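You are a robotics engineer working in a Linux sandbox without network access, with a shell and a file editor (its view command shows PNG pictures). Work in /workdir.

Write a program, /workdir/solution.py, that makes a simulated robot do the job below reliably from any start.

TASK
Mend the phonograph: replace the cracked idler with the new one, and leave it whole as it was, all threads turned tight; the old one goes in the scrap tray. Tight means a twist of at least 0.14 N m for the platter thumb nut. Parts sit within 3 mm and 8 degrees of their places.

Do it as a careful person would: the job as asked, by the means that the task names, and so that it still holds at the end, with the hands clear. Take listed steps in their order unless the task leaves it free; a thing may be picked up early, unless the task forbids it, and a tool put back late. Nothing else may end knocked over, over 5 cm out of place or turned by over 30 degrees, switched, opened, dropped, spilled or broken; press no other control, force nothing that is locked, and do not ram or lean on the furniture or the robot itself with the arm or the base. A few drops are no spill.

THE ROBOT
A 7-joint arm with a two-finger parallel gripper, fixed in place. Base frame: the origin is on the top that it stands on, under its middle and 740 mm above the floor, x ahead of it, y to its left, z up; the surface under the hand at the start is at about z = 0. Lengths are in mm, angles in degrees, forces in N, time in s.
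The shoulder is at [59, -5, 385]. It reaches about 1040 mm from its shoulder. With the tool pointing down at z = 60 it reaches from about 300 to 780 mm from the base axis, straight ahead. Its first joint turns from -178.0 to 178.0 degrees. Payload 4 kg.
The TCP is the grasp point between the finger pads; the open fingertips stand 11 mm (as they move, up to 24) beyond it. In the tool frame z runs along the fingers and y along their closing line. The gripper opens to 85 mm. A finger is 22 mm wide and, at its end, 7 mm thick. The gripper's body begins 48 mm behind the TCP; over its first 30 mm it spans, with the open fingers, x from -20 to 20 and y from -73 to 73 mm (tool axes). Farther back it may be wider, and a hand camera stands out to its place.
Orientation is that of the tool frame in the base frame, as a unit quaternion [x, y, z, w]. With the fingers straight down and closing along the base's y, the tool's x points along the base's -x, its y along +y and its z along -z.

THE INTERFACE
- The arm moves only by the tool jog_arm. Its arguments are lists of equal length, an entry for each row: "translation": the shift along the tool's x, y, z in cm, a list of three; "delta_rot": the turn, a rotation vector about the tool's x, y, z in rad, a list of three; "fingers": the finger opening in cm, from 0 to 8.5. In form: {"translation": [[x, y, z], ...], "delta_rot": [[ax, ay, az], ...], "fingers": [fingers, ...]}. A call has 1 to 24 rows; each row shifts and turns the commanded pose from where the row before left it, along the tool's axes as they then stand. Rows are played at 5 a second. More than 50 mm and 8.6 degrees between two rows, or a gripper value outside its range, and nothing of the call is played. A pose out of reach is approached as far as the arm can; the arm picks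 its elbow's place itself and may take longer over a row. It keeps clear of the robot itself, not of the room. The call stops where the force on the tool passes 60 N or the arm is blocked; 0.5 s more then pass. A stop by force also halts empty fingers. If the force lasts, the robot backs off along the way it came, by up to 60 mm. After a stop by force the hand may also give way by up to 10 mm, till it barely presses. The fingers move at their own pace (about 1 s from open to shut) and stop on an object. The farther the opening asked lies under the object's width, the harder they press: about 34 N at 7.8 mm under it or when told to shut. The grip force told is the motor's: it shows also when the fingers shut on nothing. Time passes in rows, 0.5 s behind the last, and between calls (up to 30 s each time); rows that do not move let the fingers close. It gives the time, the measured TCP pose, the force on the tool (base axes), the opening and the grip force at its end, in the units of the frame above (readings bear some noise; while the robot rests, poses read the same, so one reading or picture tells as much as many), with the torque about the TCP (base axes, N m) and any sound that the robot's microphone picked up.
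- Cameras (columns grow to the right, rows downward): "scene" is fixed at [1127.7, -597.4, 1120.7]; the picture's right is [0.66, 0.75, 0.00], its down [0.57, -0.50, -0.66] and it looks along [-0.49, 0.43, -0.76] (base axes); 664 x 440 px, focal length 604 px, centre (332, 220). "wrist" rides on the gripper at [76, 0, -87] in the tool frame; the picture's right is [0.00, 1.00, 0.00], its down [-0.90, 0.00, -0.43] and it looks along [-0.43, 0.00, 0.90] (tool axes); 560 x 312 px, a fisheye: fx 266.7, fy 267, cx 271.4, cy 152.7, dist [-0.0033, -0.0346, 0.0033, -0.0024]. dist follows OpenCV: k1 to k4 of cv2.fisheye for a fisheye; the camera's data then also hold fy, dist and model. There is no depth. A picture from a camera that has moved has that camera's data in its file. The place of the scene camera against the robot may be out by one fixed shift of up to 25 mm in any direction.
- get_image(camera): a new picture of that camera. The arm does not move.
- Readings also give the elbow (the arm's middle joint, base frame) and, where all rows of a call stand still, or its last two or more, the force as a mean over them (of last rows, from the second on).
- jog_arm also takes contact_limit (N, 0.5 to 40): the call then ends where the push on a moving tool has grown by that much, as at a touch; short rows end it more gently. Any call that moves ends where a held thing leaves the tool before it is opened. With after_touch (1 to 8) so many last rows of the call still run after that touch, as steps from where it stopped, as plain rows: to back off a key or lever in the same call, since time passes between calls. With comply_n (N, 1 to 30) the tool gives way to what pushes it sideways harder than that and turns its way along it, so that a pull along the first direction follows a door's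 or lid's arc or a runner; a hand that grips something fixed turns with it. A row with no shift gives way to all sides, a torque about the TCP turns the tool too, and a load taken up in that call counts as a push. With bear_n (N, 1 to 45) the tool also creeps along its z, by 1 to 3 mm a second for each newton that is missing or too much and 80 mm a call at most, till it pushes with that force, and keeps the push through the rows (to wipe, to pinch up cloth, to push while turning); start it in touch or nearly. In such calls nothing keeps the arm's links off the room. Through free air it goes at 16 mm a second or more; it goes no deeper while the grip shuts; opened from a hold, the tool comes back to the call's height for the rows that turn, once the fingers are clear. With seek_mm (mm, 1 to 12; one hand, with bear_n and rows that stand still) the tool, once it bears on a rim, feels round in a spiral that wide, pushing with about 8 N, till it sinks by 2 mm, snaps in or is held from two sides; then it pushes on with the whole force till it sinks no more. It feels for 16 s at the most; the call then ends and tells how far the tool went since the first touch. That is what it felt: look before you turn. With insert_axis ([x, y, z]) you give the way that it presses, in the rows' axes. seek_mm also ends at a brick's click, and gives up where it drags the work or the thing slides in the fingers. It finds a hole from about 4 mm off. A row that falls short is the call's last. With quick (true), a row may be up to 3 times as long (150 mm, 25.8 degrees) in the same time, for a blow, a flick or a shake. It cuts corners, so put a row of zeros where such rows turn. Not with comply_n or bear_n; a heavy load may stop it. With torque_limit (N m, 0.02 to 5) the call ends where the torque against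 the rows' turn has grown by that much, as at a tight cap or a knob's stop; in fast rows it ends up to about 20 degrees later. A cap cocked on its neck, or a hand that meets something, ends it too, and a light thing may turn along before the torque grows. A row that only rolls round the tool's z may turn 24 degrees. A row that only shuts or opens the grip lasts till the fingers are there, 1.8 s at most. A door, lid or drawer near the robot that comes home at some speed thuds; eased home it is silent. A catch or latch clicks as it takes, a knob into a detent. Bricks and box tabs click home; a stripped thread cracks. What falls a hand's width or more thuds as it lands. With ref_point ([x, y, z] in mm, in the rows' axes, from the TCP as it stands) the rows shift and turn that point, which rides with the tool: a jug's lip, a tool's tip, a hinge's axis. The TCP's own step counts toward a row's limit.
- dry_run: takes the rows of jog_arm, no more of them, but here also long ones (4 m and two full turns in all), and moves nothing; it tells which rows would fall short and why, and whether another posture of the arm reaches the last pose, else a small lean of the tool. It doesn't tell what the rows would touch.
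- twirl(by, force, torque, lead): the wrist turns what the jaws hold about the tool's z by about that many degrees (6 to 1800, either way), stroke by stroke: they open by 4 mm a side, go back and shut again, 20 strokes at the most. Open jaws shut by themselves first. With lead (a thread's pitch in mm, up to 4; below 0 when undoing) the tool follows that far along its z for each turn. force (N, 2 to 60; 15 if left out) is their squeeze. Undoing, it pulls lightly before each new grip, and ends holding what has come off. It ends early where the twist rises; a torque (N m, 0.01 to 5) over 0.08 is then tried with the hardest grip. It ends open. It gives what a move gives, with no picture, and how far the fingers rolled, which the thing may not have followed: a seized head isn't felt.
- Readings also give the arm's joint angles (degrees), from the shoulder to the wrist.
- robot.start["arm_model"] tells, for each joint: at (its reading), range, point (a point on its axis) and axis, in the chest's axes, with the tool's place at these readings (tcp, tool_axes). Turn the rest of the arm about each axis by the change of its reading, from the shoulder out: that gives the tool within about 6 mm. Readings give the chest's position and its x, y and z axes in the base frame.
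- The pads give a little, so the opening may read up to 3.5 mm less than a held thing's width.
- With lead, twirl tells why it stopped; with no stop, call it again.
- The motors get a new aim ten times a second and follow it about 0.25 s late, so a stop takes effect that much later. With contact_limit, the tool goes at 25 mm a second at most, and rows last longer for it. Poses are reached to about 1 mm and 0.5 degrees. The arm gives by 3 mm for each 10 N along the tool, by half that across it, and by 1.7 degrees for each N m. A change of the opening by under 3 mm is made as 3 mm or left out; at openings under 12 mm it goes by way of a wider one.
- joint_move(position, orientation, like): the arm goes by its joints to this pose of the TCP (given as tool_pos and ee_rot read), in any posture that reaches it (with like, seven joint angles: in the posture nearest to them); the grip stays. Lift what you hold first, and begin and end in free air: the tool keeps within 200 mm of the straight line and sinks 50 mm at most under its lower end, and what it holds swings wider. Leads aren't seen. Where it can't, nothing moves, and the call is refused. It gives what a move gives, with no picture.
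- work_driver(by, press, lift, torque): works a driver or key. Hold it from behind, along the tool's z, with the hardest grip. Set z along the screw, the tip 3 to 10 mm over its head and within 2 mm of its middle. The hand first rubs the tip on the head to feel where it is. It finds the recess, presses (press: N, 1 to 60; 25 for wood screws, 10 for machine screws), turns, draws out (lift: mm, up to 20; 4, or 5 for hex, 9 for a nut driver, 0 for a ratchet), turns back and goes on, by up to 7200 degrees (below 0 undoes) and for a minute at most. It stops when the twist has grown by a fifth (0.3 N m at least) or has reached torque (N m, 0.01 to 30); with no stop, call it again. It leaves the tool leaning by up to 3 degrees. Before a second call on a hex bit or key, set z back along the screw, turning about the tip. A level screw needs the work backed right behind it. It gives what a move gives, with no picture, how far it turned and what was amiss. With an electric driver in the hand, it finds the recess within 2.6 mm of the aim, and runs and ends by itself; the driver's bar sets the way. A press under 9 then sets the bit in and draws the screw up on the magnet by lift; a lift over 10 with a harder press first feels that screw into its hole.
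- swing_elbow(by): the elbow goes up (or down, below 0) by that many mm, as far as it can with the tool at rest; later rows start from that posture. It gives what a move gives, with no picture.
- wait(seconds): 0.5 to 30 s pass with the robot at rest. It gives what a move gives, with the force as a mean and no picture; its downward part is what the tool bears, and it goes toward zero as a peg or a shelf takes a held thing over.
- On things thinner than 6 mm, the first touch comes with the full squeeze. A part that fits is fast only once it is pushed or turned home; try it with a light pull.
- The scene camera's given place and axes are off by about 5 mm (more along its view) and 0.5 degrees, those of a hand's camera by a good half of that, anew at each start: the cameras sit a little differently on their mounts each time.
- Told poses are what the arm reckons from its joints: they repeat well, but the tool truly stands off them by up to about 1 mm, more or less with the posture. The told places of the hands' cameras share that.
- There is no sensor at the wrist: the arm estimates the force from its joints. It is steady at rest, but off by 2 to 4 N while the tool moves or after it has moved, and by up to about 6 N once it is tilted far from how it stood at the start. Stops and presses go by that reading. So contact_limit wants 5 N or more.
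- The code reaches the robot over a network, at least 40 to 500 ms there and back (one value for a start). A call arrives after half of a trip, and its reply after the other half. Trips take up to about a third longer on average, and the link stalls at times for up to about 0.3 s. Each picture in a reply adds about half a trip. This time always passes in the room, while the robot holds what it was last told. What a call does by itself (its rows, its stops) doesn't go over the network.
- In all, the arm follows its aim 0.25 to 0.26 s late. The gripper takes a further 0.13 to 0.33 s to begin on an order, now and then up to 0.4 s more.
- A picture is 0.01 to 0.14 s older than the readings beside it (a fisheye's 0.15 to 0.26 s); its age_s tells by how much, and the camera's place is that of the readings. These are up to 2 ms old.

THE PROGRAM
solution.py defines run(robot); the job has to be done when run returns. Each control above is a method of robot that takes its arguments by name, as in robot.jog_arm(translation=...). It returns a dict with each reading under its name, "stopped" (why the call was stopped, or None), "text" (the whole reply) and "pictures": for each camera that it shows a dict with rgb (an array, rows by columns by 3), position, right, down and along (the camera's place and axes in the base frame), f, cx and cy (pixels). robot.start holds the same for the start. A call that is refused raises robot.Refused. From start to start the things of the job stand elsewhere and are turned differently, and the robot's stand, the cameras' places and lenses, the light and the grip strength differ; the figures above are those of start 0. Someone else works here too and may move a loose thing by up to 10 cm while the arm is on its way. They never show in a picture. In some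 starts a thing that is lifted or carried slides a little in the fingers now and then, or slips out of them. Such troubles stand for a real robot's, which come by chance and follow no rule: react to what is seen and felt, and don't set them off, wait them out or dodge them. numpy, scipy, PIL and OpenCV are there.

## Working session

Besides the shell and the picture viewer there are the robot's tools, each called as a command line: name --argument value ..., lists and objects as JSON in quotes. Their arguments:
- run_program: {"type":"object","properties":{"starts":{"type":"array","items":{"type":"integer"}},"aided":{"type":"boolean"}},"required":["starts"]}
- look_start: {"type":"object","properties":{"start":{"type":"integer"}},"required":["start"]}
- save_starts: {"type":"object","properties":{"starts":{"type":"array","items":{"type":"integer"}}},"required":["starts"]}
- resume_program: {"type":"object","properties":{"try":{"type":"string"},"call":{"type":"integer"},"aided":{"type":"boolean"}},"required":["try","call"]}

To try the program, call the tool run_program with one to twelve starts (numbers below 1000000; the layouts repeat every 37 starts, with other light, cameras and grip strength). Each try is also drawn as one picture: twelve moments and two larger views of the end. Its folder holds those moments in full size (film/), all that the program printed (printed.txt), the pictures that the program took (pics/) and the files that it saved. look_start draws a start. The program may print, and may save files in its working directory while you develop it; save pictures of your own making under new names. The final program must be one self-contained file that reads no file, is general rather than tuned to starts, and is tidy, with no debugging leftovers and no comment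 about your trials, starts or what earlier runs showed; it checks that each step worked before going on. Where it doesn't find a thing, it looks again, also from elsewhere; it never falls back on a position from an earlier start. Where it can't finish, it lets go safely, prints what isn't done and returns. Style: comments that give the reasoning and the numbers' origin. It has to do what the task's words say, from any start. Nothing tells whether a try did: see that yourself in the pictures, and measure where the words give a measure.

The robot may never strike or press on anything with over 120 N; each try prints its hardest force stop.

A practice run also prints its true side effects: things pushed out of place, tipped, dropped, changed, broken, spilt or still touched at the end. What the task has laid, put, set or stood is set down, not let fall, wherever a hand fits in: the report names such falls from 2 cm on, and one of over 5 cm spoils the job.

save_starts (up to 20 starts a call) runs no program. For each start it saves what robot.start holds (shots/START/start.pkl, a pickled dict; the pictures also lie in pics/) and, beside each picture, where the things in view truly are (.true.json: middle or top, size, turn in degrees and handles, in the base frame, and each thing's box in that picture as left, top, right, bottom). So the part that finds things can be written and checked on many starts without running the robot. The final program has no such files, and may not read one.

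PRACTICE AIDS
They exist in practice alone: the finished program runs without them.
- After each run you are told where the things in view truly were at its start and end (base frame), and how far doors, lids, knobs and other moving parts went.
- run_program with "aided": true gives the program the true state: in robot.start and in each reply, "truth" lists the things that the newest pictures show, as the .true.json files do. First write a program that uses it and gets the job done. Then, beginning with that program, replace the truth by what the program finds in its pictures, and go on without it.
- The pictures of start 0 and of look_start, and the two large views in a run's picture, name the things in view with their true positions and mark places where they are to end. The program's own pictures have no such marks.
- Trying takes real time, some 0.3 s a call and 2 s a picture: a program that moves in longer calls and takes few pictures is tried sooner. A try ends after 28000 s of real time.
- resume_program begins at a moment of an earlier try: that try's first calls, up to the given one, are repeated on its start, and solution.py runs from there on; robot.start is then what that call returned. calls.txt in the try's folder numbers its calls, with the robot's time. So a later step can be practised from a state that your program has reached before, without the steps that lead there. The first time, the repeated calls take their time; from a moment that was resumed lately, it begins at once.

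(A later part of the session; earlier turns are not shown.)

```bash
cd /workdir && cat src/c_view.py src/d_find.py
```

```text
# ------------------------------------------------------------------ pictures

class View:
    """A picture and its camera.  `mount` corrects the told pose by a shift (mm) and a
    turn (rad) in the camera's own axes, `gains` take out the colour cast, and `hand`
    (TCP, tool frame, opening) tells what the fingers hide."""

    def __init__(self, picture, mount=np.zeros(6), gains=np.ones(3), hand=None):
        self.lens, self.gains, self.hand = picture, gains, hand
        self.told_position = np.array(picture["position"], float)
        self.told_axes = np.array([picture[k] for k in ("right", "down", "along")], float)
        self.rgb = np.asarray(picture["rgb"], np.float32)
        self.set_mount(mount)

    def set_mount(self, mount):
        self.position = self.told_position + mount[:3] @ self.told_axes
        self.axes = Rot.from_rotvec(mount[3:]).as_matrix() @ self.told_axes

    def behind_fingers(self, points):
        """Whether a line of sight meets the palm, a finger (11 mm either side of the
        tool's middle) or the links that slope back from it.  The margins are 3 mm."""
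        tcp, frame, opening = self.hand
        eye, rays = (self.position - tcp) @ frame, (points - self.position) @ frame
        hidden = np.zeros(points.shape[:-1], bool)
        for x in (11, 4, -4, -11):
            share = (x - eye[0]) / np.minimum(rays[..., 0], -1e-6)
            aside = np.abs(eye[1] + share * rays[..., 1]) - opening / 2
            z = eye[2] + share * rays[..., 2]
            finger = (aside > -3) & (z < tip_reach(opening) + 3 - 1.2 * np.maximum(aside - 12, 0))
            hidden |= (share < 1) & (finger | (z < -35))
        return hidden

    def colours(self, points):
        """RGB at a 2-D array of base-frame points; NaN where they are out of sight."""
        lens = self.lens
        q = (points - self.position) @ self.axes.T
        off_axis = np.hypot(q[..., 0], q[..., 1]) + 1e-9
        angle = np.arctan2(off_axis, q[..., 2])
        if "dist" in lens:
            scale = angle * np.polyval([*lens["dist"][::-1], 1], angle ** 2) / off_axis
        else:
            scale = 1 / np.maximum(q[..., 2], 1e-6)
        # The told centre counts from a pixel's corner, the array from its middle.
        u = lens["f"] * scale * q[..., 0] + lens["cx"] - 0.5
        v = lens.get("fy", lens["f"]) * scale * q[..., 1] + lens["cy"] - 0.5
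        rows, columns = self.rgb.shape[:2]
        # The fisheye's image circle ends 63 degrees off its axis.
        seen = (angle < np.radians(61)) & (u > 1) & (u < columns - 2) & (v > 1) & (v < rows - 2)
        if self.hand:
            seen &= ~self.behind_fingers(points)
        rgb = cv2.remap(self.rgb, u.astype(np.float32), v.astype(np.float32), cv2.INTER_CUBIC)
        # Glare has lost the colour cast, so the gains fade out there.  A few grey levels
        # are added so that grain in the dark does not pass for colour.
        gains = 1 + (self.gains - 1) * (1 - glare(rgb)[..., None])
        return np.where(seen[..., None], np.maximum(rgb, 0) * gains + 5, np.nan)


def lightness(rgb):
    return np.log(rgb.mean(-1))


def darkness(rgb):
    return -lightness(rgb)


def warmth(rgb):
    """With the platter's mat taken as grey: table -0.3 to -0.5, steel and the black
    hand -0.15 to 0, the deck's plate 0.1, brass and the tray over 0.5."""
    return np.log(rgb[..., 0] / rgb[..., 2])


def redness(rgb):
    return np.log(rgb[..., 0] / rgb[..., 1])


def yellowness(rgb):
    """Over 0.3 for the tray, also where it glares; under 0.15 for wood and the plate."""
    return np.log(rgb[..., 1] ** 2 / (rgb[..., 0] * rgb[..., 2]))


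def goldness(rgb):
    return warmth(rgb) + yellowness(rgb)


def blueness(rgb):
    """The blue light alone: in it steel outshines the cream plate even where both glare."""
    return np.log(rgb[..., 2])


def glare(rgb):
    return ramp(np.minimum(rgb[..., 0], rgb[..., 1]), 225, 250)


def ramp(values, low, high):
    return np.clip((values - low) / (high - low), 0, 1)


def grid(centre, half, step, z):
    """Points of a level square round `centre`; the first index runs along x."""
    ticks = np.arange(-half, half + step / 2, step)
    x, y = np.meshgrid(centre[0] + ticks, centre[1] + ticks, indexing="ij")
    return np.stack([x, y, np.full_like(x, z, float)], -1)


def ring_mean(values, inner, outer, step):
    """The mean over a ring round each cell; NaN where under 60 % of it is in view."""
    reach = np.arange(-int(outer / step), int(outer / step) + 1) * step
    radius = np.hypot(*np.meshgrid(reach, reach))
    ring = ((radius >= inner) & (radius <= outer)).astype(np.float32)
    total, share = (cv2.filter2D(v.astype(np.float32), -1, ring / ring.sum(),
                                 borderType=cv2.BORDER_CONSTANT)
                    for v in (np.nan_to_num(values), np.isfinite(values)))
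    return np.where(share > 0.6, total / np.maximum(share, 0.6), np.nan)


def overlay(views, feature, points, hides=lambda eye, points: False):
    """A feature's mean over the views that show a point, two at least.  What lies at the
    points' height stays sharp in it, and all else is blurred."""
    values = np.array([np.where(hides(view.position, points), np.nan, feature(view.colours(points)))
                       for view in views])
    count = np.isfinite(values).sum(0)
    return np.where(count > 1, np.nansum(values, 0) / np.maximum(count, 1), np.nan)


@dataclass(frozen=True)
class Mark:
    """What shows a small part on any ground: at `height` over its foot, `feature` falls
    from radius `inner` to `outer` all round.  `contrast` lies between the least fall on
    the part and the greatest on other things; `plain` asks for an even top as well."""
    feature: object
    height: float
    inner: float
    outer: float
    contrast: float
    plain: float = 0.0

    def scores(self, views, feet, step, hides):
        """Over 1 where the part stands.  Two of 16 directions may be hidden."""
        mean = cv2.GaussianBlur(overlay(views, self.feature, feet + self.height * UP, hides), (3, 3), 0.6)
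        inside, outside = (np.array([ndimage.shift(mean, radius / step * unit(angle), order=1, cval=np.nan)
                                     for angle in np.arange(0, 360, 22.5)])
                           for radius in (self.inner, self.outer))
        fall = np.sort(np.nan_to_num(inside - outside), axis=0)[2]
        return np.nan_to_num(fall / (self.contrast + self.plain * inside.std(0)))


@dataclass(frozen=True)
class Rim:
    """A level circle on a part, across which `feature` falls going outward.  It shows
    between the angles `arc`, counted either way from the side that faces the camera."""
    radius: float
    height: float
    feature: object
    arc: tuple = (0, 180)

    def edges(self, view, foot, window, axis=UP):
        """Outward normals, and how far along each the steepest fall lies (NaN: none)."""
        angles = np.arange(-178, 180, 4)
        angles = angles[(abs(angles) >= self.arc[0]) & (abs(angles) <= self.arc[1])]
        normals = unit(angles + bearing(view.position - foot)).T
        normals = Rot.align_vectors([axis], [UP])[0].apply(np.c_[normals, np.zeros(len(angles))])
        offsets, step = np.linspace(-window, window, 41, retstep=True)
        points = foot + self.height * axis + normals[:, None] * (self.radius + offsets)[:, None]
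        profile = self.feature(view.colours(points))
        seen = np.isfinite(profile).all(1)
        if not seen.any():
            return normals[seen], np.zeros(0)
        fall = -ndimage.gaussian_filter1d(profile[seen], max(1, 0.5 / step), order=1, mode="nearest")
        peak = fall.argmax(1)
        inner = np.clip(peak, 1, 39)
        before, top, after = (fall[np.arange(len(fall)), inner + k] for k in (-1, 0, 1))
        found = offsets[inner] + step * (before - after) / (2 * (before - 2 * top + after) - 1e-9)
        return normals[seen], np.where((peak == inner) & (top > 0.03 * step), found, np.nan)


def fit_rims(view, rims, foot):
    """The place of a part, refined on its rims, and the share of them that it explains."""
    foot = np.array(foot, float)
    for window in (max(4.0, rims[0].radius / 7), 3.0, 2.0):
        normals, offsets = map(np.concatenate, zip(*(r.edges(view, foot, window) for r in rims)))
        found = np.isfinite(offsets)
        if found.sum() < 20:
            return foot, 0.0
        # Blur moves an edge the same way all round, so a common growth is fitted too.
        model = np.c_[normals[found, :2], np.ones(found.sum())]
        fit = optimize.least_squares(lambda x: np.r_[model @ x - offsets[found], x[2]],
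                                     np.zeros(3), loss="cauchy", f_scale=window / 8)
        foot[:2] += fit.x[:2]
    return foot, np.sum(np.abs(fit.fun[:-1]) < 0.5) / len(offsets)


def fit_circle(eyes, rays, radius, middle, axis, scale):
    """The circle of that radius which these lines of sight graze: its middle, its axis,
    and the spokes from the middle to where the lines meet its plane."""
    def spokes(x):
        normal = np.r_[x[3:], 1]
        return eyes + rays * ((x[:3] - eyes) @ normal / (rays @ normal))[:, None] - x[:3]

    x = optimize.least_squares(lambda x: np.r_[np.linalg.norm(spokes(x), axis=1) - radius, x[3:]],
                               np.r_[middle, axis[:2] / axis[2]], loss="cauchy", f_scale=scale,
                               x_scale=[1, 1, 1, 0.02, 0.02]).x
    return x[:3], np.r_[x[3:], 1] / np.linalg.norm(np.r_[x[3:], 1]), spokes(x)


# ----------------------------------------------------------------- the things
# Each spot_* function scores a level view for its thing: about 1 where the thing
# stands alone, under 0.5 elsewhere.  The radii are those of the things, with a gap
# where a slanting view shows their sides.

def off_table(rgb):
    return ramp(warmth(rgb), -0.28, -0.16)


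def brass(rgb):
    return ramp(warmth(rgb), 0.15, 0.4)


def yellow(rgb):
    return ramp(yellowness(rgb), 0.17, 0.25) * ramp(warmth(rgb), 0.1, 0.2)


def spot_deck(rgb, step):
    """The platter's mat, an evenly dark disc on the cream plate, with the deck's red
    case round it; the robot's dark foot has no red near."""
    light = lightness(rgb)
    mat = ring_mean(light, 45, 72, step)
    spread = np.sqrt(np.maximum(ring_mean(light ** 2, 45, 72, step) - mat ** 2, 0))
    red = ring_mean(ramp(redness(rgb), 0.3, 0.5), 90, 190, step)
    return ((ring_mean(light, 86, 100, step) - mat - 1.5 * spread) / 0.7
            + 0.5 * ramp(np.nan_to_num(red), 0, 0.02) - 0.25)


def spot_platter(rgb, step):
    return ring_mean(off_table(rgb), 40, 83, step) - ring_mean(off_table(rgb), 88, 108, step)


def spot_nut(rgb, step):
    return ring_mean(brass(rgb), 0, 11, step) - 1.5 * ring_mean(brass(rgb), 24, 32, step)


def spot_cap(rgb, step):
    return (ring_mean(off_table(rgb) - brass(rgb), 0, 6, step)
            - 1.5 * ring_mean(off_table(rgb), 15, 22, step))


def spot_new_idler(rgb, step):
    """Black and steel but for its bush, with a tyre darker than the table round it."""
    island = (ring_mean(off_table(rgb) - brass(rgb), 9, 19, step)
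              - ring_mean(off_table(rgb), 32, 40, step))
    tyre = ring_mean(lightness(rgb), 30, 38, step) - ring_mean(lightness(rgb), 17, 23, step)
    return 0.65 * island + 0.35 * ramp(tyre, 0.1, 0.35)


def spot_old_idler(rgb, step):
    brown = ramp(redness(rgb), 0.06, 0.16) * (1 - yellow(rgb))
    return ring_mean(brown, 10, 17, step) - ring_mean(brown, 28, 36, step)


def spot_tray(rgb, step):
    """A yellow 120 x 100 rectangle at any turn.  Cells out of sight count for nothing,
    so the edges that do show fix its place.  Its floor may glare nearly white."""
    tray = np.maximum(yellow(rgb), glare(rgb))
    votes = np.nan_to_num(2 * tray - 1).astype(np.float32)
    cells = grid((0, 0), 80, step, 0)[..., :2]
    shapes = [ramp(60 - abs(cells @ unit(yaw)), -2, 2) * ramp(50 - abs(cells @ unit(yaw + 90)), -2, 2)
              for yaw in range(0, 180, 10)]
    covered = np.max([cv2.filter2D(votes, -1, s / s.sum()) for s in shapes], axis=0)
    return 1.1 * covered - 2 * ring_mean(np.nan_to_num(tray), 90, 105, step)


def sheen(rgb):
    """Sets bare steel off from the table whether it mirrors the sky or the hand."""
    return warmth(rgb) + 0.5 * lightness(rgb)


@dataclass(frozen=True)
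class Thing:
    """Sizes in mm, measured in pictures and by touch.  Heights count from its foot."""
    name: str
    radius: float
    height: float
    spot: object
    level: float           # the height at which `spot` looks
    rims: tuple = ()
    mark: Mark = None
    width: float = 0.0     # where the fingers take it
    tips: float = 2.3      # how high the fingertips then stay


MAT = Rim(79.5, 32, darkness, (0, 120))
DECK = Thing("deck", 175, 130, spot_deck, 95, (Rim(MAT.radius, 95, darkness, MAT.arc),))
TRAY = Thing("scrap tray", 80, 22, spot_tray, 14)
PLATTER = Thing("platter", 85, 48, spot_platter, 32, (MAT,), width=38, tips=34.5)
NUT = Thing("thumb nut", 14, 17, spot_nut, 14,
            (Rim(12.7, 14.8, warmth, (100, 180)), Rim(13.3, 0.5, warmth, (0, 80))),
            Mark(goldness, 13, 9, 16.5, 0.27), width=28)
CAP = Thing("cap", 8, 11, spot_cap, 10, (Rim(8, 10.3, sheen),),
            Mark(blueness, 10.3, 5, 11, 0.03, plain=3), width=16)
# The idlers' rims and marks lie between face and tyre; their bushes stand 2.5 mm higher.
NEW_IDLER = Thing("new idler", 22, 12, spot_new_idler, 9, (Rim(16.3, 9.4, lightness),),
                  Mark(lightness, 10, 12, 19, 0.25), width=44)
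OLD_IDLER = Thing("cracked idler", 22, 12, spot_old_idler, 9, (Rim(16, 10, warmth),),
                  Mark(warmth, 9, 12, 19, 0.2), width=44)

# The height of each part's foot in the whole phonograph.
SEAT = {DECK: 0.0, PLATTER: 63.0, NUT: 111.0, OLD_IDLER: 63.0, NEW_IDLER: 63.0, CAP: 75.0}
# How much higher it stands when it is set on top of its pin.
ON_TOP = {PLATTER: 55.5, NUT: 11.0, OLD_IDLER: 19.5, NEW_IDLER: 19.5, CAP: 8.0}


def spot(view, thing, near, within, allowed=None):
    """The best score for a thing within that distance of `near`, and its foot there."""
    step = float(np.clip(thing.radius / 12, 1.5, 4))
    points = grid(near, within + thing.radius + 25, step, near[2] + thing.level)
    score = np.nan_to_num(thing.spot(view.colours(points), step))
    score *= np.linalg.norm(points[..., :2] - near[:2], axis=-1) <= within
    if allowed:
        score *= allowed(points)
    score = ndimage.gaussian_filter(np.maximum(score, 0), 0.7)
    best = np.unravel_index(score.argmax(), score.shape)
    return score[best], at(points[best], near[2])


def mat_colour(views, spindle):
    points = grid(spindle, 70, 4, SEAT[PLATTER] + MAT.height)
    radius = np.linalg.norm(points[..., :2] - spindle[:2], axis=-1)
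    return np.nanmedian([view.colours(points)[(radius > 45) & (radius < 70)] for view in views], axis=(0, 1))


def fallen_platter(views, near, mat_light):
    """The foot and axis of the platter however it lies, or None: a circle is fitted to
    the lines of sight that graze the mat, which is the largest patch of dark grey."""
    points, eyes, rays = grid(near, 260, 2, 70), [np.zeros((0, 3))], [np.zeros((0, 3))]
    for view in views:
        rgb = cv2.GaussianBlur(view.colours(points), (3, 3), 0)
        grey = (abs(warmth(rgb)) < 0.17) & (abs(redness(rgb)) < 0.12) & (lightness(rgb) < mat_light + 0.4)
        patches, count = ndimage.label(ndimage.binary_opening(grey, np.ones((7, 7))))
        if count:
            mat = patches == 1 + np.bincount(patches.ravel())[1:].argmax()
            hull = cv2.fillConvexPoly(np.uint8(mat), cv2.convexHull(cv2.findNonZero(np.uint8(mat))), 1)
            in_sight = ndimage.minimum_filter(np.isfinite(rgb[..., 0]), 13, mode="constant")
            rays.append(points[mat & in_sight & ~ndimage.binary_erosion(hull)] - view.position)
            eyes.append(np.tile(view.position, (len(rays[-1]), 1)))
    eyes, rays = np.concatenate(eyes), np.concatenate(rays)
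    if len(rays) < 200:
        return None
    middle, axis = np.median(eyes + rays, axis=0), UP
    for scale in (20, 5, 1.5):
        middle, axis, spokes = fit_circle(eyes, rays, MAT.radius, middle, axis, scale)
    fitting = spokes[abs(np.linalg.norm(spokes, axis=1) - MAT.radius) < 3]
    sectors = np.unique(np.degrees(np.arctan2(fitting[:, 1], fitting[:, 0])) // 15)
    log("fallen platter", middle, axis, len(fitting) / len(rays), len(sectors))  # DEV
    if len(fitting) < 0.6 * len(rays) or len(sectors) < 16 or not 20 < middle[2] < 180:
        return None
    return middle - MAT.height * axis, axis


def idler_on_edge(views, room, near, mat_light):
    """The foot of the new idler if it stands on its tyre or leans steeply, or None.  It is
    then a patch blacker than the mat that scores 0.27 at least, as does the platter's hub."""
    points = grid(near, 350, 2.5, 20)
    black = overlay(views, lambda rgb: ramp(mat_light - lightness(rgb), 0.2, 0.6) * (redness(rgb) < 0.2),
                    points, room.hides)
    score = np.nan_to_num(ring_mean(black, 0, 23, 2.5) - 2 * ring_mean(black, 30, 40, 2.5))
    score *= room.read(room.top & (room.leeway > 10) & (room.highest(room.heights(), 25) != PLATTER.height), points)
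    return at(points.reshape(-1, 3)[score.argmax()], 0) if score.max() > 0.2 else None


def idler_pose(views, part, foot):
    """The foot and axis of an idler seen near `foot`, from its rim in several views."""
    rim, axis = part.rims[0], UP
    for window in (7, 4, 2.5, 2):
        eyes, rays, middle = [], [], foot + rim.height * axis
        for view in views:
            normals, offsets = rim.edges(view, foot, window, axis)
            rays.extend((middle + normals * (rim.radius + offsets)[:, None] - view.position)[np.isfinite(offsets)])
            eyes.extend([view.position] * (len(rays) - len(eyes)))
        if len(rays) < 60:
            break
        middle, axis, _ = fit_circle(np.array(eyes), np.array(rays), rim.radius, middle, axis, window / 4)
        foot = middle - rim.height * axis
    return foot, axis


def upside_down(views, part, foot):
    """Turned over, the idler stands on its bush, with its face 2.5 mm higher.  The nut
    and the cap show their 5 mm holes, 0.65 darker at least; their tops vary by 0.1."""
    if part is NEW_IDLER:
        log("idler height", *idler_pose(views, part, foot))  # DEV
        return idler_pose(views, part, foot)[0][2] > foot[2] + 1.2
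    points = grid(foot, 12, 0.5, foot[2] + part.height)
    light = overlay(views, lightness, points)
    depth = np.nan_to_num(ring_mean(light, 4.5, 6, 0.5) - ring_mean(light, 0, 2, 0.5))
    log("hole", depth[np.linalg.norm(points[..., :2] - foot[:2], axis=-1) < part.radius / 4].max())  # DEV
    return depth[np.linalg.norm(points[..., :2] - foot[:2], axis=-1) < part.radius / 4].max() > 0.35


def calibrate(views, spindle):
    """Fit the hand camera's mount to the mat's edge as seen from several heights and
    sides.  Returns the mount, the spindle's place and the share of the edge that fits."""
    level = SEAT[PLATTER] + MAT.height
    # How far off the mount may be (mm, rad), the place (free) and the mat's radius.
    spread = np.r_[4, 4, 8, 0.008, 0.008, 0.008, 1e3, 1e3, 0.5]
    start = values = np.r_[np.zeros(6), spindle[:2], MAT.radius]
    for window in (14, 5, 2.5):
        foot, rays, looked = at(values[6:8], SEAT[PLATTER]), [], 0
        for view in views:
            view.set_mount(values[:6])
            normals, offsets = MAT.edges(view, foot, window)
            edge = at(foot, level) + normals * (MAT.radius + offsets)[:, None]
            rays.append((edge[np.isfinite(offsets)] - view.position) @ view.axes.T)
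            looked += len(offsets)

        def misfit(x):
            gaps = []
            for view, own in zip(views, rays):
                view.set_mount(x[:6])
                ways = own @ view.axes
                edge = view.position + ways * (level - view.position[2]) / ways[:, 2:]
                gaps.append(np.linalg.norm(edge[:, :2] - x[6:8], axis=1) - x[8])
            return np.concatenate([(x - start) / spread, *gaps])

        fit = optimize.least_squares(misfit, values, loss="soft_l1", f_scale=0.3,
                                     x_scale=np.minimum(spread, 4))
        values = fit.x
    return values[:6], values[6:8], np.sum(np.abs(fit.fun[9:]) < 1) / max(looked, 1)


class Room:
    """A height map of the table: bare top, low things, the deck, and all the rest,
    which counts as tall: the leaflet, the robot's stand, and what lies off the table."""

    STEP, LOW, PLATE, TALL = 5.0, 22.0, 58.0, 300.0
    # The deck as boxes in mm from the spindle, x towards the tonearm (middle, half sizes,
    # top): its case, the motor's shaft with the idler's stud, the spindle, the tonearm.
    BOXES = (((30, 0), (138, 106), PLATE), ((-40, -35), (12, 20), 83),
             ((0, 0), (6, 6), 119), ((130, 0), (12, 86), 122))

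    def __init__(self, views, places, scene):
        self.places = places
        self.points = grid((400, 0), 900, self.STEP, 0)
        # One clear sight of the top is enough: in other views something may hide it.
        bare = np.any([cv2.blur((warmth(v.colours(self.points)) < -0.22) * 1.0, (3, 3)) > 0.6
                       for v in views], axis=0)

        def misfit(yaw):
            """The deck is turned the way that leaves bare top round it and none within it."""
            outside = self.beyond(self.BOXES[0], yaw)
            return 2 * bare[outside < 0].mean() - bare[(outside > 15) & (outside < 40)].mean()

        self.yaw = min(range(0, 360, 2), key=misfit)
        outside = self.beyond(self.BOXES[0], self.yaw)
        # Seen from aside, the deck hides up to 45 mm of the top round it.
        rest = ~bare & (outside > 45)
        if TRAY in places:
            rest &= self.distance(places[TRAY]) > TRAY.radius + 5
        tall = ndimage.minimum_filter(rest, 13, mode="nearest")
        tall = ndimage.binary_dilation(tall, np.ones((3, 3)), 10, rest)
        self.deck = np.max([box[2] * (self.beyond(box, self.yaw) < 0) for box in self.BOXES], axis=0)
        self.fixed = np.select([self.deck > 0, tall, ~bare], [self.deck, self.TALL, self.LOW], 0.0)
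        # Where things are looked for: the top round the deck, but for the robot's dark foot.
        self.top = (outside > 0) & ~ndimage.minimum_filter(tall, 5) & (self.distance(np.zeros(2)) > 250)
        self.leeway = ndimage.distance_transform_edt(~tall) * self.STEP
        # No wall stands on the side from which the scene camera overlooks the table.
        self.open_air = ~np.any([self.read(self.leeway > 20, self.points + share * (scene.position - self.points))
                                 for share in np.linspace(0, 1, 50)], axis=0) & tall

    def beyond(self, box, yaw):
        offsets = (self.points[..., :2] - self.places[DECK][:2]) @ np.c_[unit(yaw), unit(yaw + 90)]
        return np.max(np.abs(offsets - box[0]) - box[1], axis=-1)

    def distance(self, place):
        return np.linalg.norm(self.points[..., :2] - place[:2], axis=-1)

    def read(self, values, points):
        cells = np.rint((points[..., :2] - self.points[0, 0, :2]) / self.STEP).astype(int)
        cells = np.clip(cells, 0, len(values) - 1)
        return values[cells[..., 0], cells[..., 1]]

    def on_table(self, points):
        return self.read(self.top, points)

    def hides(self, eye, points):
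        """Whether the deck's case or its tonearm stands in a line of sight."""
        return np.any([(points[..., 2] < z) & (self.read(self.deck, points + (eye - points) * share) >= z)
                       for z in (self.PLATE - 1, 105, 120)
                       for share in [(z - points[..., 2:]) / (eye[2] - points[..., 2:])]], axis=0)

    def heights(self, without=None):
        """The map with the loose things at their present places, one of them left out."""
        heights = self.fixed.copy()
        if without in self.places:
            heights[(self.distance(self.places[without]) < without.radius + 12) & (heights <= self.LOW)] = 0
        for thing, foot in self.places.items():
            if thing not in (without, DECK):
                distance = self.distance(foot)
                # The platter is lower round its hub, the tray within its walls.
                tops = np.select([(thing is PLATTER) & (distance > PLATTER.width / 2 + 3),
                                  (thing is TRAY) & (distance < 48)], [MAT.height, 4], thing.height)
                heights = np.maximum(heights, (foot[2] + tops) * (distance < thing.radius))
        return heights

    def highest(self, heights, radius):
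        """For each cell, the highest thing on the table within that distance."""
        cells = 2 * int(radius / self.STEP + 0.5) + 1
        return cv2.dilate(np.where(heights < self.TALL, heights, 0),
                          cv2.getStructuringElement(cv2.MORPH_ELLIPSE, (cells, cells)))
```

```bash
cd /workdir && sed -n 1,520p src/e_job.py
```

```text
# ------------------------------------------------------- looking and handling

HOVER = 55.0    # from this far back the camera sees a part clear of the fingers
PITCHES = (0, 4, -4, 8, -8, 12, -12, 16, -16, 20, 25, 30, 35, 40, 45)
# The hand as balls (x, y, z in the tool frame; radius): links, camera, wrist.
HAND = ((0, 55, -35, 20), (0, -55, -35, 20), (75, 0, -85, 55), (0, 0, -150, 55))
SWEEP = 140.0   # all of these stay within this radius of the tool's axis
# The pitches between which a part is tipped over.  The cap topples from 59 degrees on,
# the nut from 70, the idler from 77.
SWINGS = {CAP: (45, -23), NUT: (55, -33), NEW_IDLER: (55, -33)}


def tilt(axis, heading):
    """The pitch at which the fingers lie along an axis, seen across that heading."""
    return -float(np.degrees(np.arctan2(axis[:2] @ unit(heading), axis[2])))


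@dataclass
class Hold:
    part: Thing
    pitch: float
    offset: np.ndarray          # the part's foot in the tool frame
    seen: np.ndarray = None     # the same as the camera saw it when the fingers had shut

    @classmethod
    def plan(cls, part, pitch):
        """A leaning finger's lower corner keeps the height of a straight one's end, and
        the tool's axis crosses the part's 4 mm over its top: the pads then cover most."""
        tilt = np.radians(abs(pitch))
        crossing = part.height + 4
        from_tips = (crossing - part.tips - 11 * np.sin(tilt)) / np.cos(tilt)
        return cls(part, pitch, np.array([0, 0, tip_reach(part.width) - from_tips])
                   - crossing * tool_frame(0, pitch)[2])

    def tcp(self, foot, heading):
        return foot - tool_frame(heading, self.pitch) @ self.offset


@dataclass
class Loss:
    """Where a thing was last, and what has been tried since."""
    place: np.ndarray
    searches: int = 0
    stances: list = field(default_factory=list)     # those that missed it
    vacant: list = field(default_factory=list)      # places where it only seemed to be


class Handler:
    """Finds things, picks them up, carries them and sets them down."""

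    def __init__(self, robot):
        self.robot = robot
        self.arm = Arm(robot)
        eye = View(robot.start["pictures"]["wrist"])
        self.eye_place = (eye.told_position - self.arm.pos) @ self.arm.frame
        self.eye_axes = eye.told_axes @ self.arm.frame
        self.scene = View(robot.start["pictures"]["scene"])
        self.mount, self.gains, self.mat_light = np.zeros(6), np.ones(3), None
        self.places = {}        # where each thing's foot was last seen or set
        self.losses = {}        # for things that are no longer there
        self.room = None
        self.stations = []      # points from which the hand camera sees the whole table
        self.kept_free = None   # where the platter is to go
        self.stances = {}       # the heading and pitch for each part on its pin
        self.hold = None
        self.spindle = self.stud = None

    def seat(self, part):
        return at(self.spindle if part in (DECK, PLATTER, NUT) else self.stud, SEAT[part])

    def seated(self, part):
        return part in self.places and self.places[part][2] > Room.LOW

    def lose(self, thing):
        if thing in self.places:
            self.losses[thing] = Loss(self.places.pop(thing))

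    # ---- looking

    def look(self):
        """A picture of the hand camera.  The hand's pose is taken from the camera's,
        which is read after the arm has settled."""
        view = View(self.robot.get_image(camera="wrist")["pictures"]["wrist"], self.mount, self.gains)
        frame = view.told_axes.T @ self.eye_axes
        view.hand = (view.told_position - frame @ self.eye_place, frame, self.arm.width)
        keep(self, view)  # DEV
        return view

    def look_round(self, point, rolls=(-144, -72, 0, 72, 144)):
        """Pictures at several rolls of the hand: each shows a band along the closing line."""
        arm, views = self.arm, []
        if arm.wrist_roll() * rolls[0] < 0:
            rolls = rolls[::-1]
        for roll in rolls:
            arm.move(point, arm.outward(point) + roll, rest=2)
            views.append(self.look())
        return views

    def station(self, place, z=380.0):
        """A point over a place, or as near as the arm gets at that height, which clears
        the 265 mm leaflet."""
        arm = self.arm
        reach = np.clip(np.linalg.norm((place - arm.shoulder)[:2]), 340, 600)
        return at(arm.shoulder[:2] + reach * unit(arm.outward(place)), z)

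    def best(self, views, thing, near=None, within=1000):
        """Where a thing scores best in these views, or None."""
        near = at(self.arm.shoulder, 0) if near is None else near
        allowed = self.room.on_table if self.room and thing is not DECK and near[2] < 10 else None
        score, foot = max((spot(v, thing, near, within, allowed) for v in views), key=lambda hit: hit[0])
        log("best", thing.name, score, foot)  # DEV
        return foot if score > 0.62 else None

    def find_mark(self, views, part, near, within):
        """The best score for a small part's mark on all that it can rest on, and its foot."""
        room, step = self.room, max(1.5, part.radius / 8)
        heights = room.heights(part)
        free = np.all([room.distance(foot) > (thing.width + part.radius) / 2 for thing, foot in self.places.items()
                       if thing not in (part, TRAY)], axis=0)
        if part in self.losses:
            # Most falls end within 100 mm, and few beyond 300.
            free = free * np.interp(room.distance(self.losses[part].place), [100, 350], [1.35, 0.55])
            for place in self.losses[part].vacant:
                free[room.distance(place) < 10] *= 0.3
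        if part is NUT and TRAY in self.places:
            # The tray's inner corners look a little like the nut.
            free = free * np.where(room.distance(self.places[TRAY]) < TRAY.radius + 5, 0.4, 1)
        # Table or tray; mat or plate, whose edge it may overhang; round its own seat, where
        # the bare pin looks a little like the cap.
        off_pin = room.distance(self.seat(part))
        grounds = [(0, free * room.top * (heights <= room.LOW)),
                   *((z, free * ndimage.binary_dilation(heights == z, iterations=2))
                     for z in (MAT.height, room.PLATE, SEAT[PLATTER] + MAT.height)),
                   (SEAT[part], (off_pin < 24) * np.where((part is CAP) & (off_pin < 8), 0.3, 1))]
        hits = [(0, near)]
        for z, ground in grounds:
            feet = grid(near, within, step, z)
            weights = room.read(ground, feet)
            if weights.any():
                scores = part.mark.scores(views, feet, step, room.hides) * weights
                hits.append((scores.max(), feet.reshape(-1, 3)[scores.argmax()]))
        log("marks", part.name, *[x for hit in hits[1:] for x in hit])  # DEV
        return max(hits, key=lambda hit: hit[0])

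    def find(self, views, thing, near, within):
        """A thing's likeliest score, foot and axis.  A score of 1 is the least to go by."""
        if thing is PLATTER:
            pose = fallen_platter(views, near, self.mat_light)
            if pose and pose[0][2] > 8:
                return 2, *pose
        elif thing.mark:
            score, foot = self.find_mark(views, thing, near, within)
            if score > 1:
                # The fit's lean scatters by up to 15 degrees on an idler that lies flat.
                pose = (foot, UP) if thing in (NUT, CAP) else idler_pose(views, thing, foot)
                return score, *(pose if 0.4 < pose[1][2] < np.cos(np.radians(15)) else (foot, UP))
            # On its side it shows by its colour alone, which counts only near where it fell.
            if thing in self.losses:
                near, within = self.losses[thing].place, min(within, 170)
        foot = self.best(views, thing, at(near, 0), within)
        if foot is None and thing is NEW_IDLER:
            foot = idler_on_edge(views, self.room, near, self.mat_light)
        return (0 if foot is None else 1 if thing.mark else 2), foot, UP

    def search(self, thing):
        """Look for a thing round its last place, then from the stations.  A part that may
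        have fallen is fetched into the open, so that it ends on the table in any case."""
        arm, room = self.arm, self.room
        self.lose(thing)
        points, hits = list(self.stations), []
        if thing in self.losses:
            # From 230 mm up the cap is still 14 pixels wide.  Each new search looks from
            # another side and lower down, where other things glare or hide it.
            loss = self.losses[thing]
            again, loss.searches = loss.searches > 0, loss.searches + 1
            wanted = loss.place[:2] + 70 * again * unit(135 * loss.searches)
            reach = room.distance(arm.shoulder)
            free = (room.leeway > SWEEP) & (reach > 340) & (reach < 700)
            points.insert(0, at(room.points[free][room.distance(wanted)[free].argmin()], 180 if again else 230))
        self.rise(max(200 - arm.aim[2], 0))
        self.open(OPEN)
        self.untwist()
        for point in points:
            self.travel(point, arm.outward(point) + arm.wrist_roll())
            hits.append(self.find(self.look_round(point), thing, point, 1.6 * point[2]))
            if hits[-1][0] > 1.9:
                break
        score, foot, axis = max(hits, key=lambda hit: hit[0])
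        log("found", thing.name, score, foot, axis)  # DEV
        if score < 1 and thing is CAP:
            # Back on its stud, it does not show against the new idler's bright face.
            foot = self.seat(CAP)
        elif score < 1:
            raise Trouble(f"the {thing.name} is not to be seen")
        if thing.mark or foot[2] > 0:
            self.salvage(thing, foot, axis)
        else:
            self.places[thing] = foot

    def hover(self, part, foot, heading, pitch):
        """Go where the open fingers point at a part, and look."""
        self.open(part.width + 16)
        self.untwist()
        self.travel(Hold.plan(part, pitch).tcp(foot, heading) - HOVER * tool_frame(heading, pitch)[:, 2],
                    heading, pitch)
        return self.look()

    def measure(self, view, thing, near):
        """A thing's place by its rims (None: not there), and whether the view was
        straight enough and the fit good enough to work by it."""
        foot, share = fit_rims(view, thing.rims, near)
        if share < 0.8:
            found = self.best([view], thing, near, 110)
            if found is None:
                return None, False
            foot, share = fit_rims(view, thing.rims, found)
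        log("measure", thing.name, foot, share, "last", near, "tcp", self.arm.pos, self.arm.reply["joint angles"])  # DEV
        return foot, share > 0.55 and np.linalg.norm(foot - near) < 8

    def locate(self, part, pitch=None):
        """Hover over a part on the table and measure its place; returns the stance."""
        for _ in range(5):
            if part not in self.places:
                self.search(part)
            last = self.places[part]
            stance = self.stance(part, last, pitch)
            foot, sure = self.measure(self.hover(part, last, *stance), part, last)
            if foot is None:
                self.search(part)
                continue
            self.places[part] = foot
            if sure:
                return stance
            if np.linalg.norm(foot - last) < 5:
                # It is there, but leans or is partly hidden: fetch it into the open.
                self.salvage(part, foot, UP)
        raise Trouble(f"the {part.name} cannot be made out")

    # ---- planning

    def stance(self, part, foot, pitch=None, headings=None, axis=UP, lean_cost=60, shunned=()):
        """The heading and pitch that reach a part with the most room for the hand.  The
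        pitch counts from the part's axis, which has to lean along the heading."""
        arm, room = self.arm, self.room
        outward = arm.outward(foot)
        span = part.width / 2 + 12
        balls = np.array([(0, y, z, 10) for y in (-span, span) for z in (15, -10)] + list(HAND), float)
        heights = room.heights(part)
        near = (room.distance(foot) < 220) & (heights > foot[2] + part.tips + 2) & ~room.open_air
        columns = np.r_[np.c_[room.points[near][:, :2], heights[near]], [[0, 0, 0]]]
        options = []
        for heading in outward + np.arange(-135, 136, 15) if headings is None else headings:
            for lean in PITCHES if pitch is None else [pitch]:
                tool_pitch = lean + tilt(axis, heading)
                frame = tool_frame(heading, tool_pitch)
                tcp = foot - frame @ Hold.plan(part, lean).offset
                if all(arm.reaches(tcp + up * UP, heading, tool_pitch) for up in (0, 80)):
                    centres = tcp + balls[:, :3] @ frame.T
                    gaps = centres[:, None] - columns
                    gaps[..., 2] = np.maximum(gaps[..., 2], 0)
                    gaps = np.linalg.norm(gaps, axis=-1).min(1) - balls[:, 3]
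                    # The camera also has to stay off the table.
                    gaps[-2] = min(gaps[-2], centres[-2, 2] - 25)
                    cost = (abs(wrap(heading - outward)) + lean_cost * abs(lean)
                            + 30 * abs(tilt(axis, heading + 90)) + np.sum(np.maximum(20 - gaps, 0) ** 2)
                            + 600 * sum(abs(wrap(heading - h)) < 40 and abs(lean - p) < 8 for h, p in shunned))
                    options.append((cost, heading, lean))
        if not options:
            raise OutOfReach(f"the {part.name} is out of reach")
        return min(options)[1:]

    def leaning_room(self, part, feet, headings, pitch):
        """The least gap, up to 30 mm, round a hand that leans far over to take a part at
        each of these places.  The palm and the wrist then come low as well."""
        room = self.room
        heights = room.heights(part) * ~room.open_air
        gaps = np.full(headings.shape, 30.0)
        for x, y, z, radius in (*HAND, (0, 0, -75, 35), (0, 0, -230, 50), (0, 0, -self.arm.hand_length, 60)):
            ahead, left, up = tool_frame(0, pitch) @ [x, y, z - tip_reach(part.width)]
            free = ndimage.distance_transform_edt(heights <= max(part.tips + up - radius, 0)) * room.STEP
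            centres = feet[:, :2] + np.moveaxis(ahead * unit(headings) + left * unit(headings + 90), 0, -1)
            gaps = np.minimum(gaps, room.read(free, centres) - radius)
        return gaps

    def parking(self, part, near, pitches, shunned=()):
        """Bare table near a place, with room for the hand, in reach at these pitches and
        by a way that is wide enough.  Nearer than 340 mm the wrist stands straight."""
        arm, room = self.arm, self.room
        free = ndimage.distance_transform_edt(room.heights(part) == 0) * room.STEP
        reach = room.distance(arm.shoulder)
        cost = (room.distance(near) + 5 * np.maximum(part.radius + 65 - free, 0)
                + 3 * np.maximum(SWEEP + 10 - room.leeway, 0) + 10 * np.maximum(340 - reach, 0))
        for place in shunned:
            cost += 1000 * (room.distance(place) < 2 * part.radius + 12)
        # The robot's mast stands behind its shoulder.
        usable = (free > part.radius + 12) & (reach > 275) & (reach < 830) & (room.points[..., 0] > 80)
        if part is not PLATTER and self.seated(PLATTER):
            cost += 10 * np.maximum(PLATTER.radius + 80 - room.distance(self.kept_free), 0)
        feet, cost = room.points[usable], cost[usable]
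        if max(pitches) > 8:
            cost += 30 * np.maximum(10 - self.leaning_room(part, feet, arm.outward(feet), max(pitches)), 0)
        width = min(part.radius + 15, room.read(room.leeway, near))
        for foot in feet[np.argsort(cost)]:
            poses = [(Hold.plan(part, p).tcp(foot, heading), heading, p)
                     for p in pitches for heading in [arm.outward(foot) + 135 * (p < 0)]]
            if (all(arm.reaches(tcp + up * UP, *rest) for tcp, *rest in poses for up in (0, 130))
                    and room.read(room.leeway, self.route(near[:2], foot[:2])).min() >= width):
                return foot
        raise Trouble(f"there is no room for the {part.name}")

    def turning_place(self, part, near):
        """The place and heading with the most room to tip a part over, and the least gap
        round the hand there.  It swings across the line of reach: along it, the wrist
        would pass through straight."""
        arm, room = self.arm, self.room
        reach = room.distance(arm.shoulder)
        free = ndimage.distance_transform_edt(room.heights(part) == 0) * room.STEP
        usable = (reach > 340) & (reach < 700) & (free > part.radius + 25)
        feet = room.points[usable]
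        headings = arm.outward(feet) + np.c_[[-120, -105, -90, -75, 75, 90, 105, 120]]
        gaps = np.minimum(*(self.leaning_room(part, feet, headings, pitch) for pitch in SWINGS[part]))
        # The part moves by up to 30 mm as it topples.
        cost = room.distance(near) + 4 * np.maximum(430 - reach, 0) + 20 * np.maximum(part.radius + 50 - free, 0)
        cost = cost[usable] - 30 * gaps
        for way, cell in zip(*np.unravel_index(np.argsort(cost + 1000 * (gaps < 0), axis=None), cost.shape)):
            if all(arm.reaches(at(feet[cell], z), headings[way, cell], pitch)
                   for z in (20, 100) for pitch in SWINGS[part]):
                log("turning place", feet[cell], headings[way, cell] - arm.outward(feet[cell]), gaps[way, cell])  # DEV
                return feet[cell], headings[way, cell], gaps[way, cell]
        raise Trouble(f"there is no room for the {part.name}")

    def route(self, start, goal, under=None):
        """A way with one bend: off tall things, within the arm's ring of reach, and
        rather round what is `under` than over it."""
        room, shoulder = self.room, self.arm.shoulder[:2]
        bends = grid((start + goal) / 2, 240, 20, 0).reshape(-1, 1, 3)[..., :2]
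        shares = np.linspace(0, 1, 60)[:, None]
        ways = np.concatenate([start + shares * (bends - start), bends + shares * (goal - bends)], 1)
        reach = np.linalg.norm(ways - shoulder, axis=-1)
        ends = reach[0, [0, -1]]
        tight = (np.maximum(SWEEP - room.read(room.leeway, ways), 0) / 20) ** 2
        beyond = np.maximum(min(300, *ends) - reach, 0) + np.maximum(reach - max(680, *ends), 0)
        steps = np.linalg.norm(np.diff(ways, axis=1), axis=-1)
        over = 0 if under is None else room.read(1.5 * (under > 0) + under / 40, ways)
        cost = (steps * (1 + tight + beyond + over)[:, 1:]).sum(1)
        return ways[np.argmin(cost + 0.01 * np.ptp(steps, axis=1))]

    # ---- moving

    def open(self, opening):
        if self.arm.fingers != opening:
            self.arm.set_fingers(opening)

    def travel(self, goal, heading, pitch=0.0):
        """Go to a pose over the table, no higher than what lies on the way demands."""
        arm, room, hold = self.arm, self.room, self.hold
        path = [goal]
        if np.linalg.norm((goal - arm.aim)[:2]) > 25:
            heights = room.heights(hold and hold.part)
            # A load passes 14 mm over things and bare fingers 25, with 20 mm to spare
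            # sideways.  The links and the camera are wider, but ride higher.
            radius, drop = (hold.part.radius, hold.offset[2] + 14) if hold else (45, 50)
            under = room.highest(heights, radius + 20)
            way = self.route(arm.aim[:2], goal[:2], under if hold else None)
            lean = max(np.radians(abs(pitch)), np.linalg.norm(split_frame(arm.aim_frame)[1]))
            need = np.max([room.read(under, way) + drop + 10 * lean,
                           room.read(room.highest(heights, 90), way) + 5 + 50 * lean,
                           room.read(room.highest(heights, SWEEP), way) - 20 + 110 * lean], axis=0)
            if max(arm.aim[2], goal[2]) > room.TALL:
                need[room.read(room.leeway, way) < 85] = room.TALL + 10
            # Rise once and sink once; rows cut corners, so each step is widened by one row.
            need = np.minimum(np.maximum.accumulate(need), np.maximum.accumulate(need[::-1])[::-1])
            floor = min(arm.aim[2], goal[2]) if hold else np.linspace(arm.aim[2], goal[2], len(way))
            path = [*np.c_[way, np.maximum(need, floor)], goal]
        arm.move(path, heading, pitch, step=15 if hold else 30, rest=2)

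    def rise(self, by, **options):
        self.arm.move(self.arm.aim + by * UP, **options)

    def untwist(self):
        """Changing the posture swings the hand wide, so that is done high up."""
        arm = self.arm
        if arm.twisted():
            arm.follow(at(arm.aim, 380))
            arm.unfold(self.station(arm.aim))

    # ---- holding

    def held_foot(self):
        return self.arm.pos + self.arm.frame @ self.hold.offset

    def holds(self, part):
        return abs(self.arm.width - part.width) < 2.5

    def empty(self):
        """Whichever way a part has turned in the fingers, it is 11 mm thick at least."""
        return not 6 < self.arm.width < self.hold.part.width + 6

    def check_hold(self):
        if self.empty():
            raise Trouble(f"the {self.hold.part.name} slipped out of the fingers")

    def seen_in_hand(self, view, sunk=0.0):
        tcp, frame, _ = view.hand
        foot, share = fit_rims(view, self.hold.part.rims, tcp + frame @ self.hold.offset - sunk * UP)
        return (foot + sunk * UP - tcp) @ frame, share

    def check_slide(self):
        """A part that stays put reads the same within 1 mm.  One that has sunk in the
        fingers does so when it is sought that much lower, and is still true to its pin.
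        After any other slide it has to be taken afresh."""
        view, hold = self.look(), self.hold
        fits = [(np.linalg.norm(seen - hold.seen), sunk) for sunk in range(12)
                for seen, share in [self.seen_in_hand(view, sunk)] if share > 0.55]
        shift, sunk = min(fits, default=(np.inf, 0))
        log("in hand", shift, sunk, len(fits))  # DEV
        if shift > 1.3:
            raise Trouble(f"the {hold.part.name} slid in the fingers")
        hold.offset -= sunk * self.arm.frame[2]

    def reach_down(self, part, heading, pitch):
        """From the hover, put the open fingers round the part just measured."""
        if not self.arm.follow(Hold.plan(part, pitch).tcp(self.places[part], heading), step=5, contact_limit=8):
            self.lose(part)
            raise Trouble(f"the fingers met something on their way to the {part.name}")

    def close_on(self, part, heading, pitch):
        arm = self.arm
        self.reach_down(part, heading, pitch)
        arm.set_fingers(0)
        log("grip", part.name, arm.pos, arm.width, arm.force, arm.reply["grip_force"])  # DEV
        if not self.holds(part):
            self.lose(part)
            raise Trouble(f"the fingers missed the {part.name}")
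        # Closing centres the part between the pads, or the hand on the part.
        arm.resync()
        self.hold = Hold(part, pitch, arm.frame.T @ (self.places[part] - arm.pos) * [1, 0, 1])
        self.hold.seen = self.seen_in_hand(self.look())[0]

    def lift_clear(self):
        """Straight up till the held part is 12 mm over whatever stands beneath it."""
        room, foot = self.room, self.held_foot()
        beneath = room.read(room.highest(room.heights(self.hold.part), self.hold.part.radius + 5), foot)
        self.rise(max(beneath + 12 - foot[2], 5), step=5)
        self.check_hold()

    def carry(self, foot, heading):
        self.travel(self.hold.tcp(foot, heading), heading, self.hold.pitch)
        self.check_hold()

    def lower(self, z, limit=6):
        """Let the held part down till it touches or its foot is at z; returns its height."""
        arm = self.arm
        arm.follow(arm.aim + [0, 0, z - self.held_foot()[2]], step=2.5, contact_limit=limit)
        log("lower", self.hold.part.name, self.held_foot(), arm.force, arm.width, arm.reply["stopped"])  # DEV
        self.check_hold()
        return self.held_foot()[2]

    def let_go(self, z, spare=16):
        """Leave the held part where it is, resting at height z."""
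        part = self.hold.part
        self.places[part] = at(self.held_foot(), z)
        self.hold = None
        self.open(part.width + spare)
        self.rise(HOVER)

    def park(self, *pitches):
        """Set the held part on the table, where it can be taken at these pitches too."""
        part, pitch = self.hold.part, self.hold.pitch
        near, shunned, before = self.held_foot(), [], 0
        for _ in range(3):
            foot = self.parking(part, near, (pitch, *pitches), shunned)
            self.carry(foot + [0, 0, 25], self.stance(part, foot, pitch)[0])
            touch = self.lower(-5)
            # The part may have sunk in the fingers.  The lowest loose thing is 11 mm high:
            # a touch from there up means one is in the way, unless it comes twice alike.
            if touch < 10.5 or abs(touch - before) < 3:
                return self.let_go(0)
            before = touch
            shunned.append(foot)
            self.rise(25)
        raise Trouble(f"no free place takes the {part.name}")

    def pick(self, part, pitch=None):
        """Pick a part off the table; with `pitch`, so that it is upright at that pitch."""
        try:
            stance = self.locate(part, pitch)
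        except OutOfReach:
            if pitch is None:
                raise
            # Too far out for that pitch: take it as the arm can, and set it nearer.
            self.pick(part)
            self.park(pitch)
            stance = self.locate(part, pitch)
        self.close_on(part, *stance)
        self.rise(25, step=10)
        self.check_hold()

    # ---- fallen parts

    def ease_to(self, tcp):
        """Go to a place that is known to some 3 mm only; at a touch, draw back a little."""
        arm = self.arm
        way = tcp - arm.aim
        if not arm.follow(tcp, step=3, contact_limit=6):
            arm.move(arm.aim - 2.5 * way / np.linalg.norm(way))

    def salvage(self, part, foot, axis):
        """Take a part from where it has fallen and set it on the table.  Beside a wall the
        fingers do well to lean; the platter's place, though, was chosen for one pitch."""
        arm = self.arm
        self.lose(part)
        loss = self.losses.setdefault(part, Loss(foot))
        planned = self.stances[PLATTER][1] if part is PLATTER and len(loss.stances) < 2 else None
        try:
            heading, pitch = self.stance(part, foot, planned, axis=axis, lean_cost=12, shunned=loss.stances)
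        except OutOfReach:
            heading, pitch = self.stance(part, foot, axis=axis, shunned=loss.stances)
```

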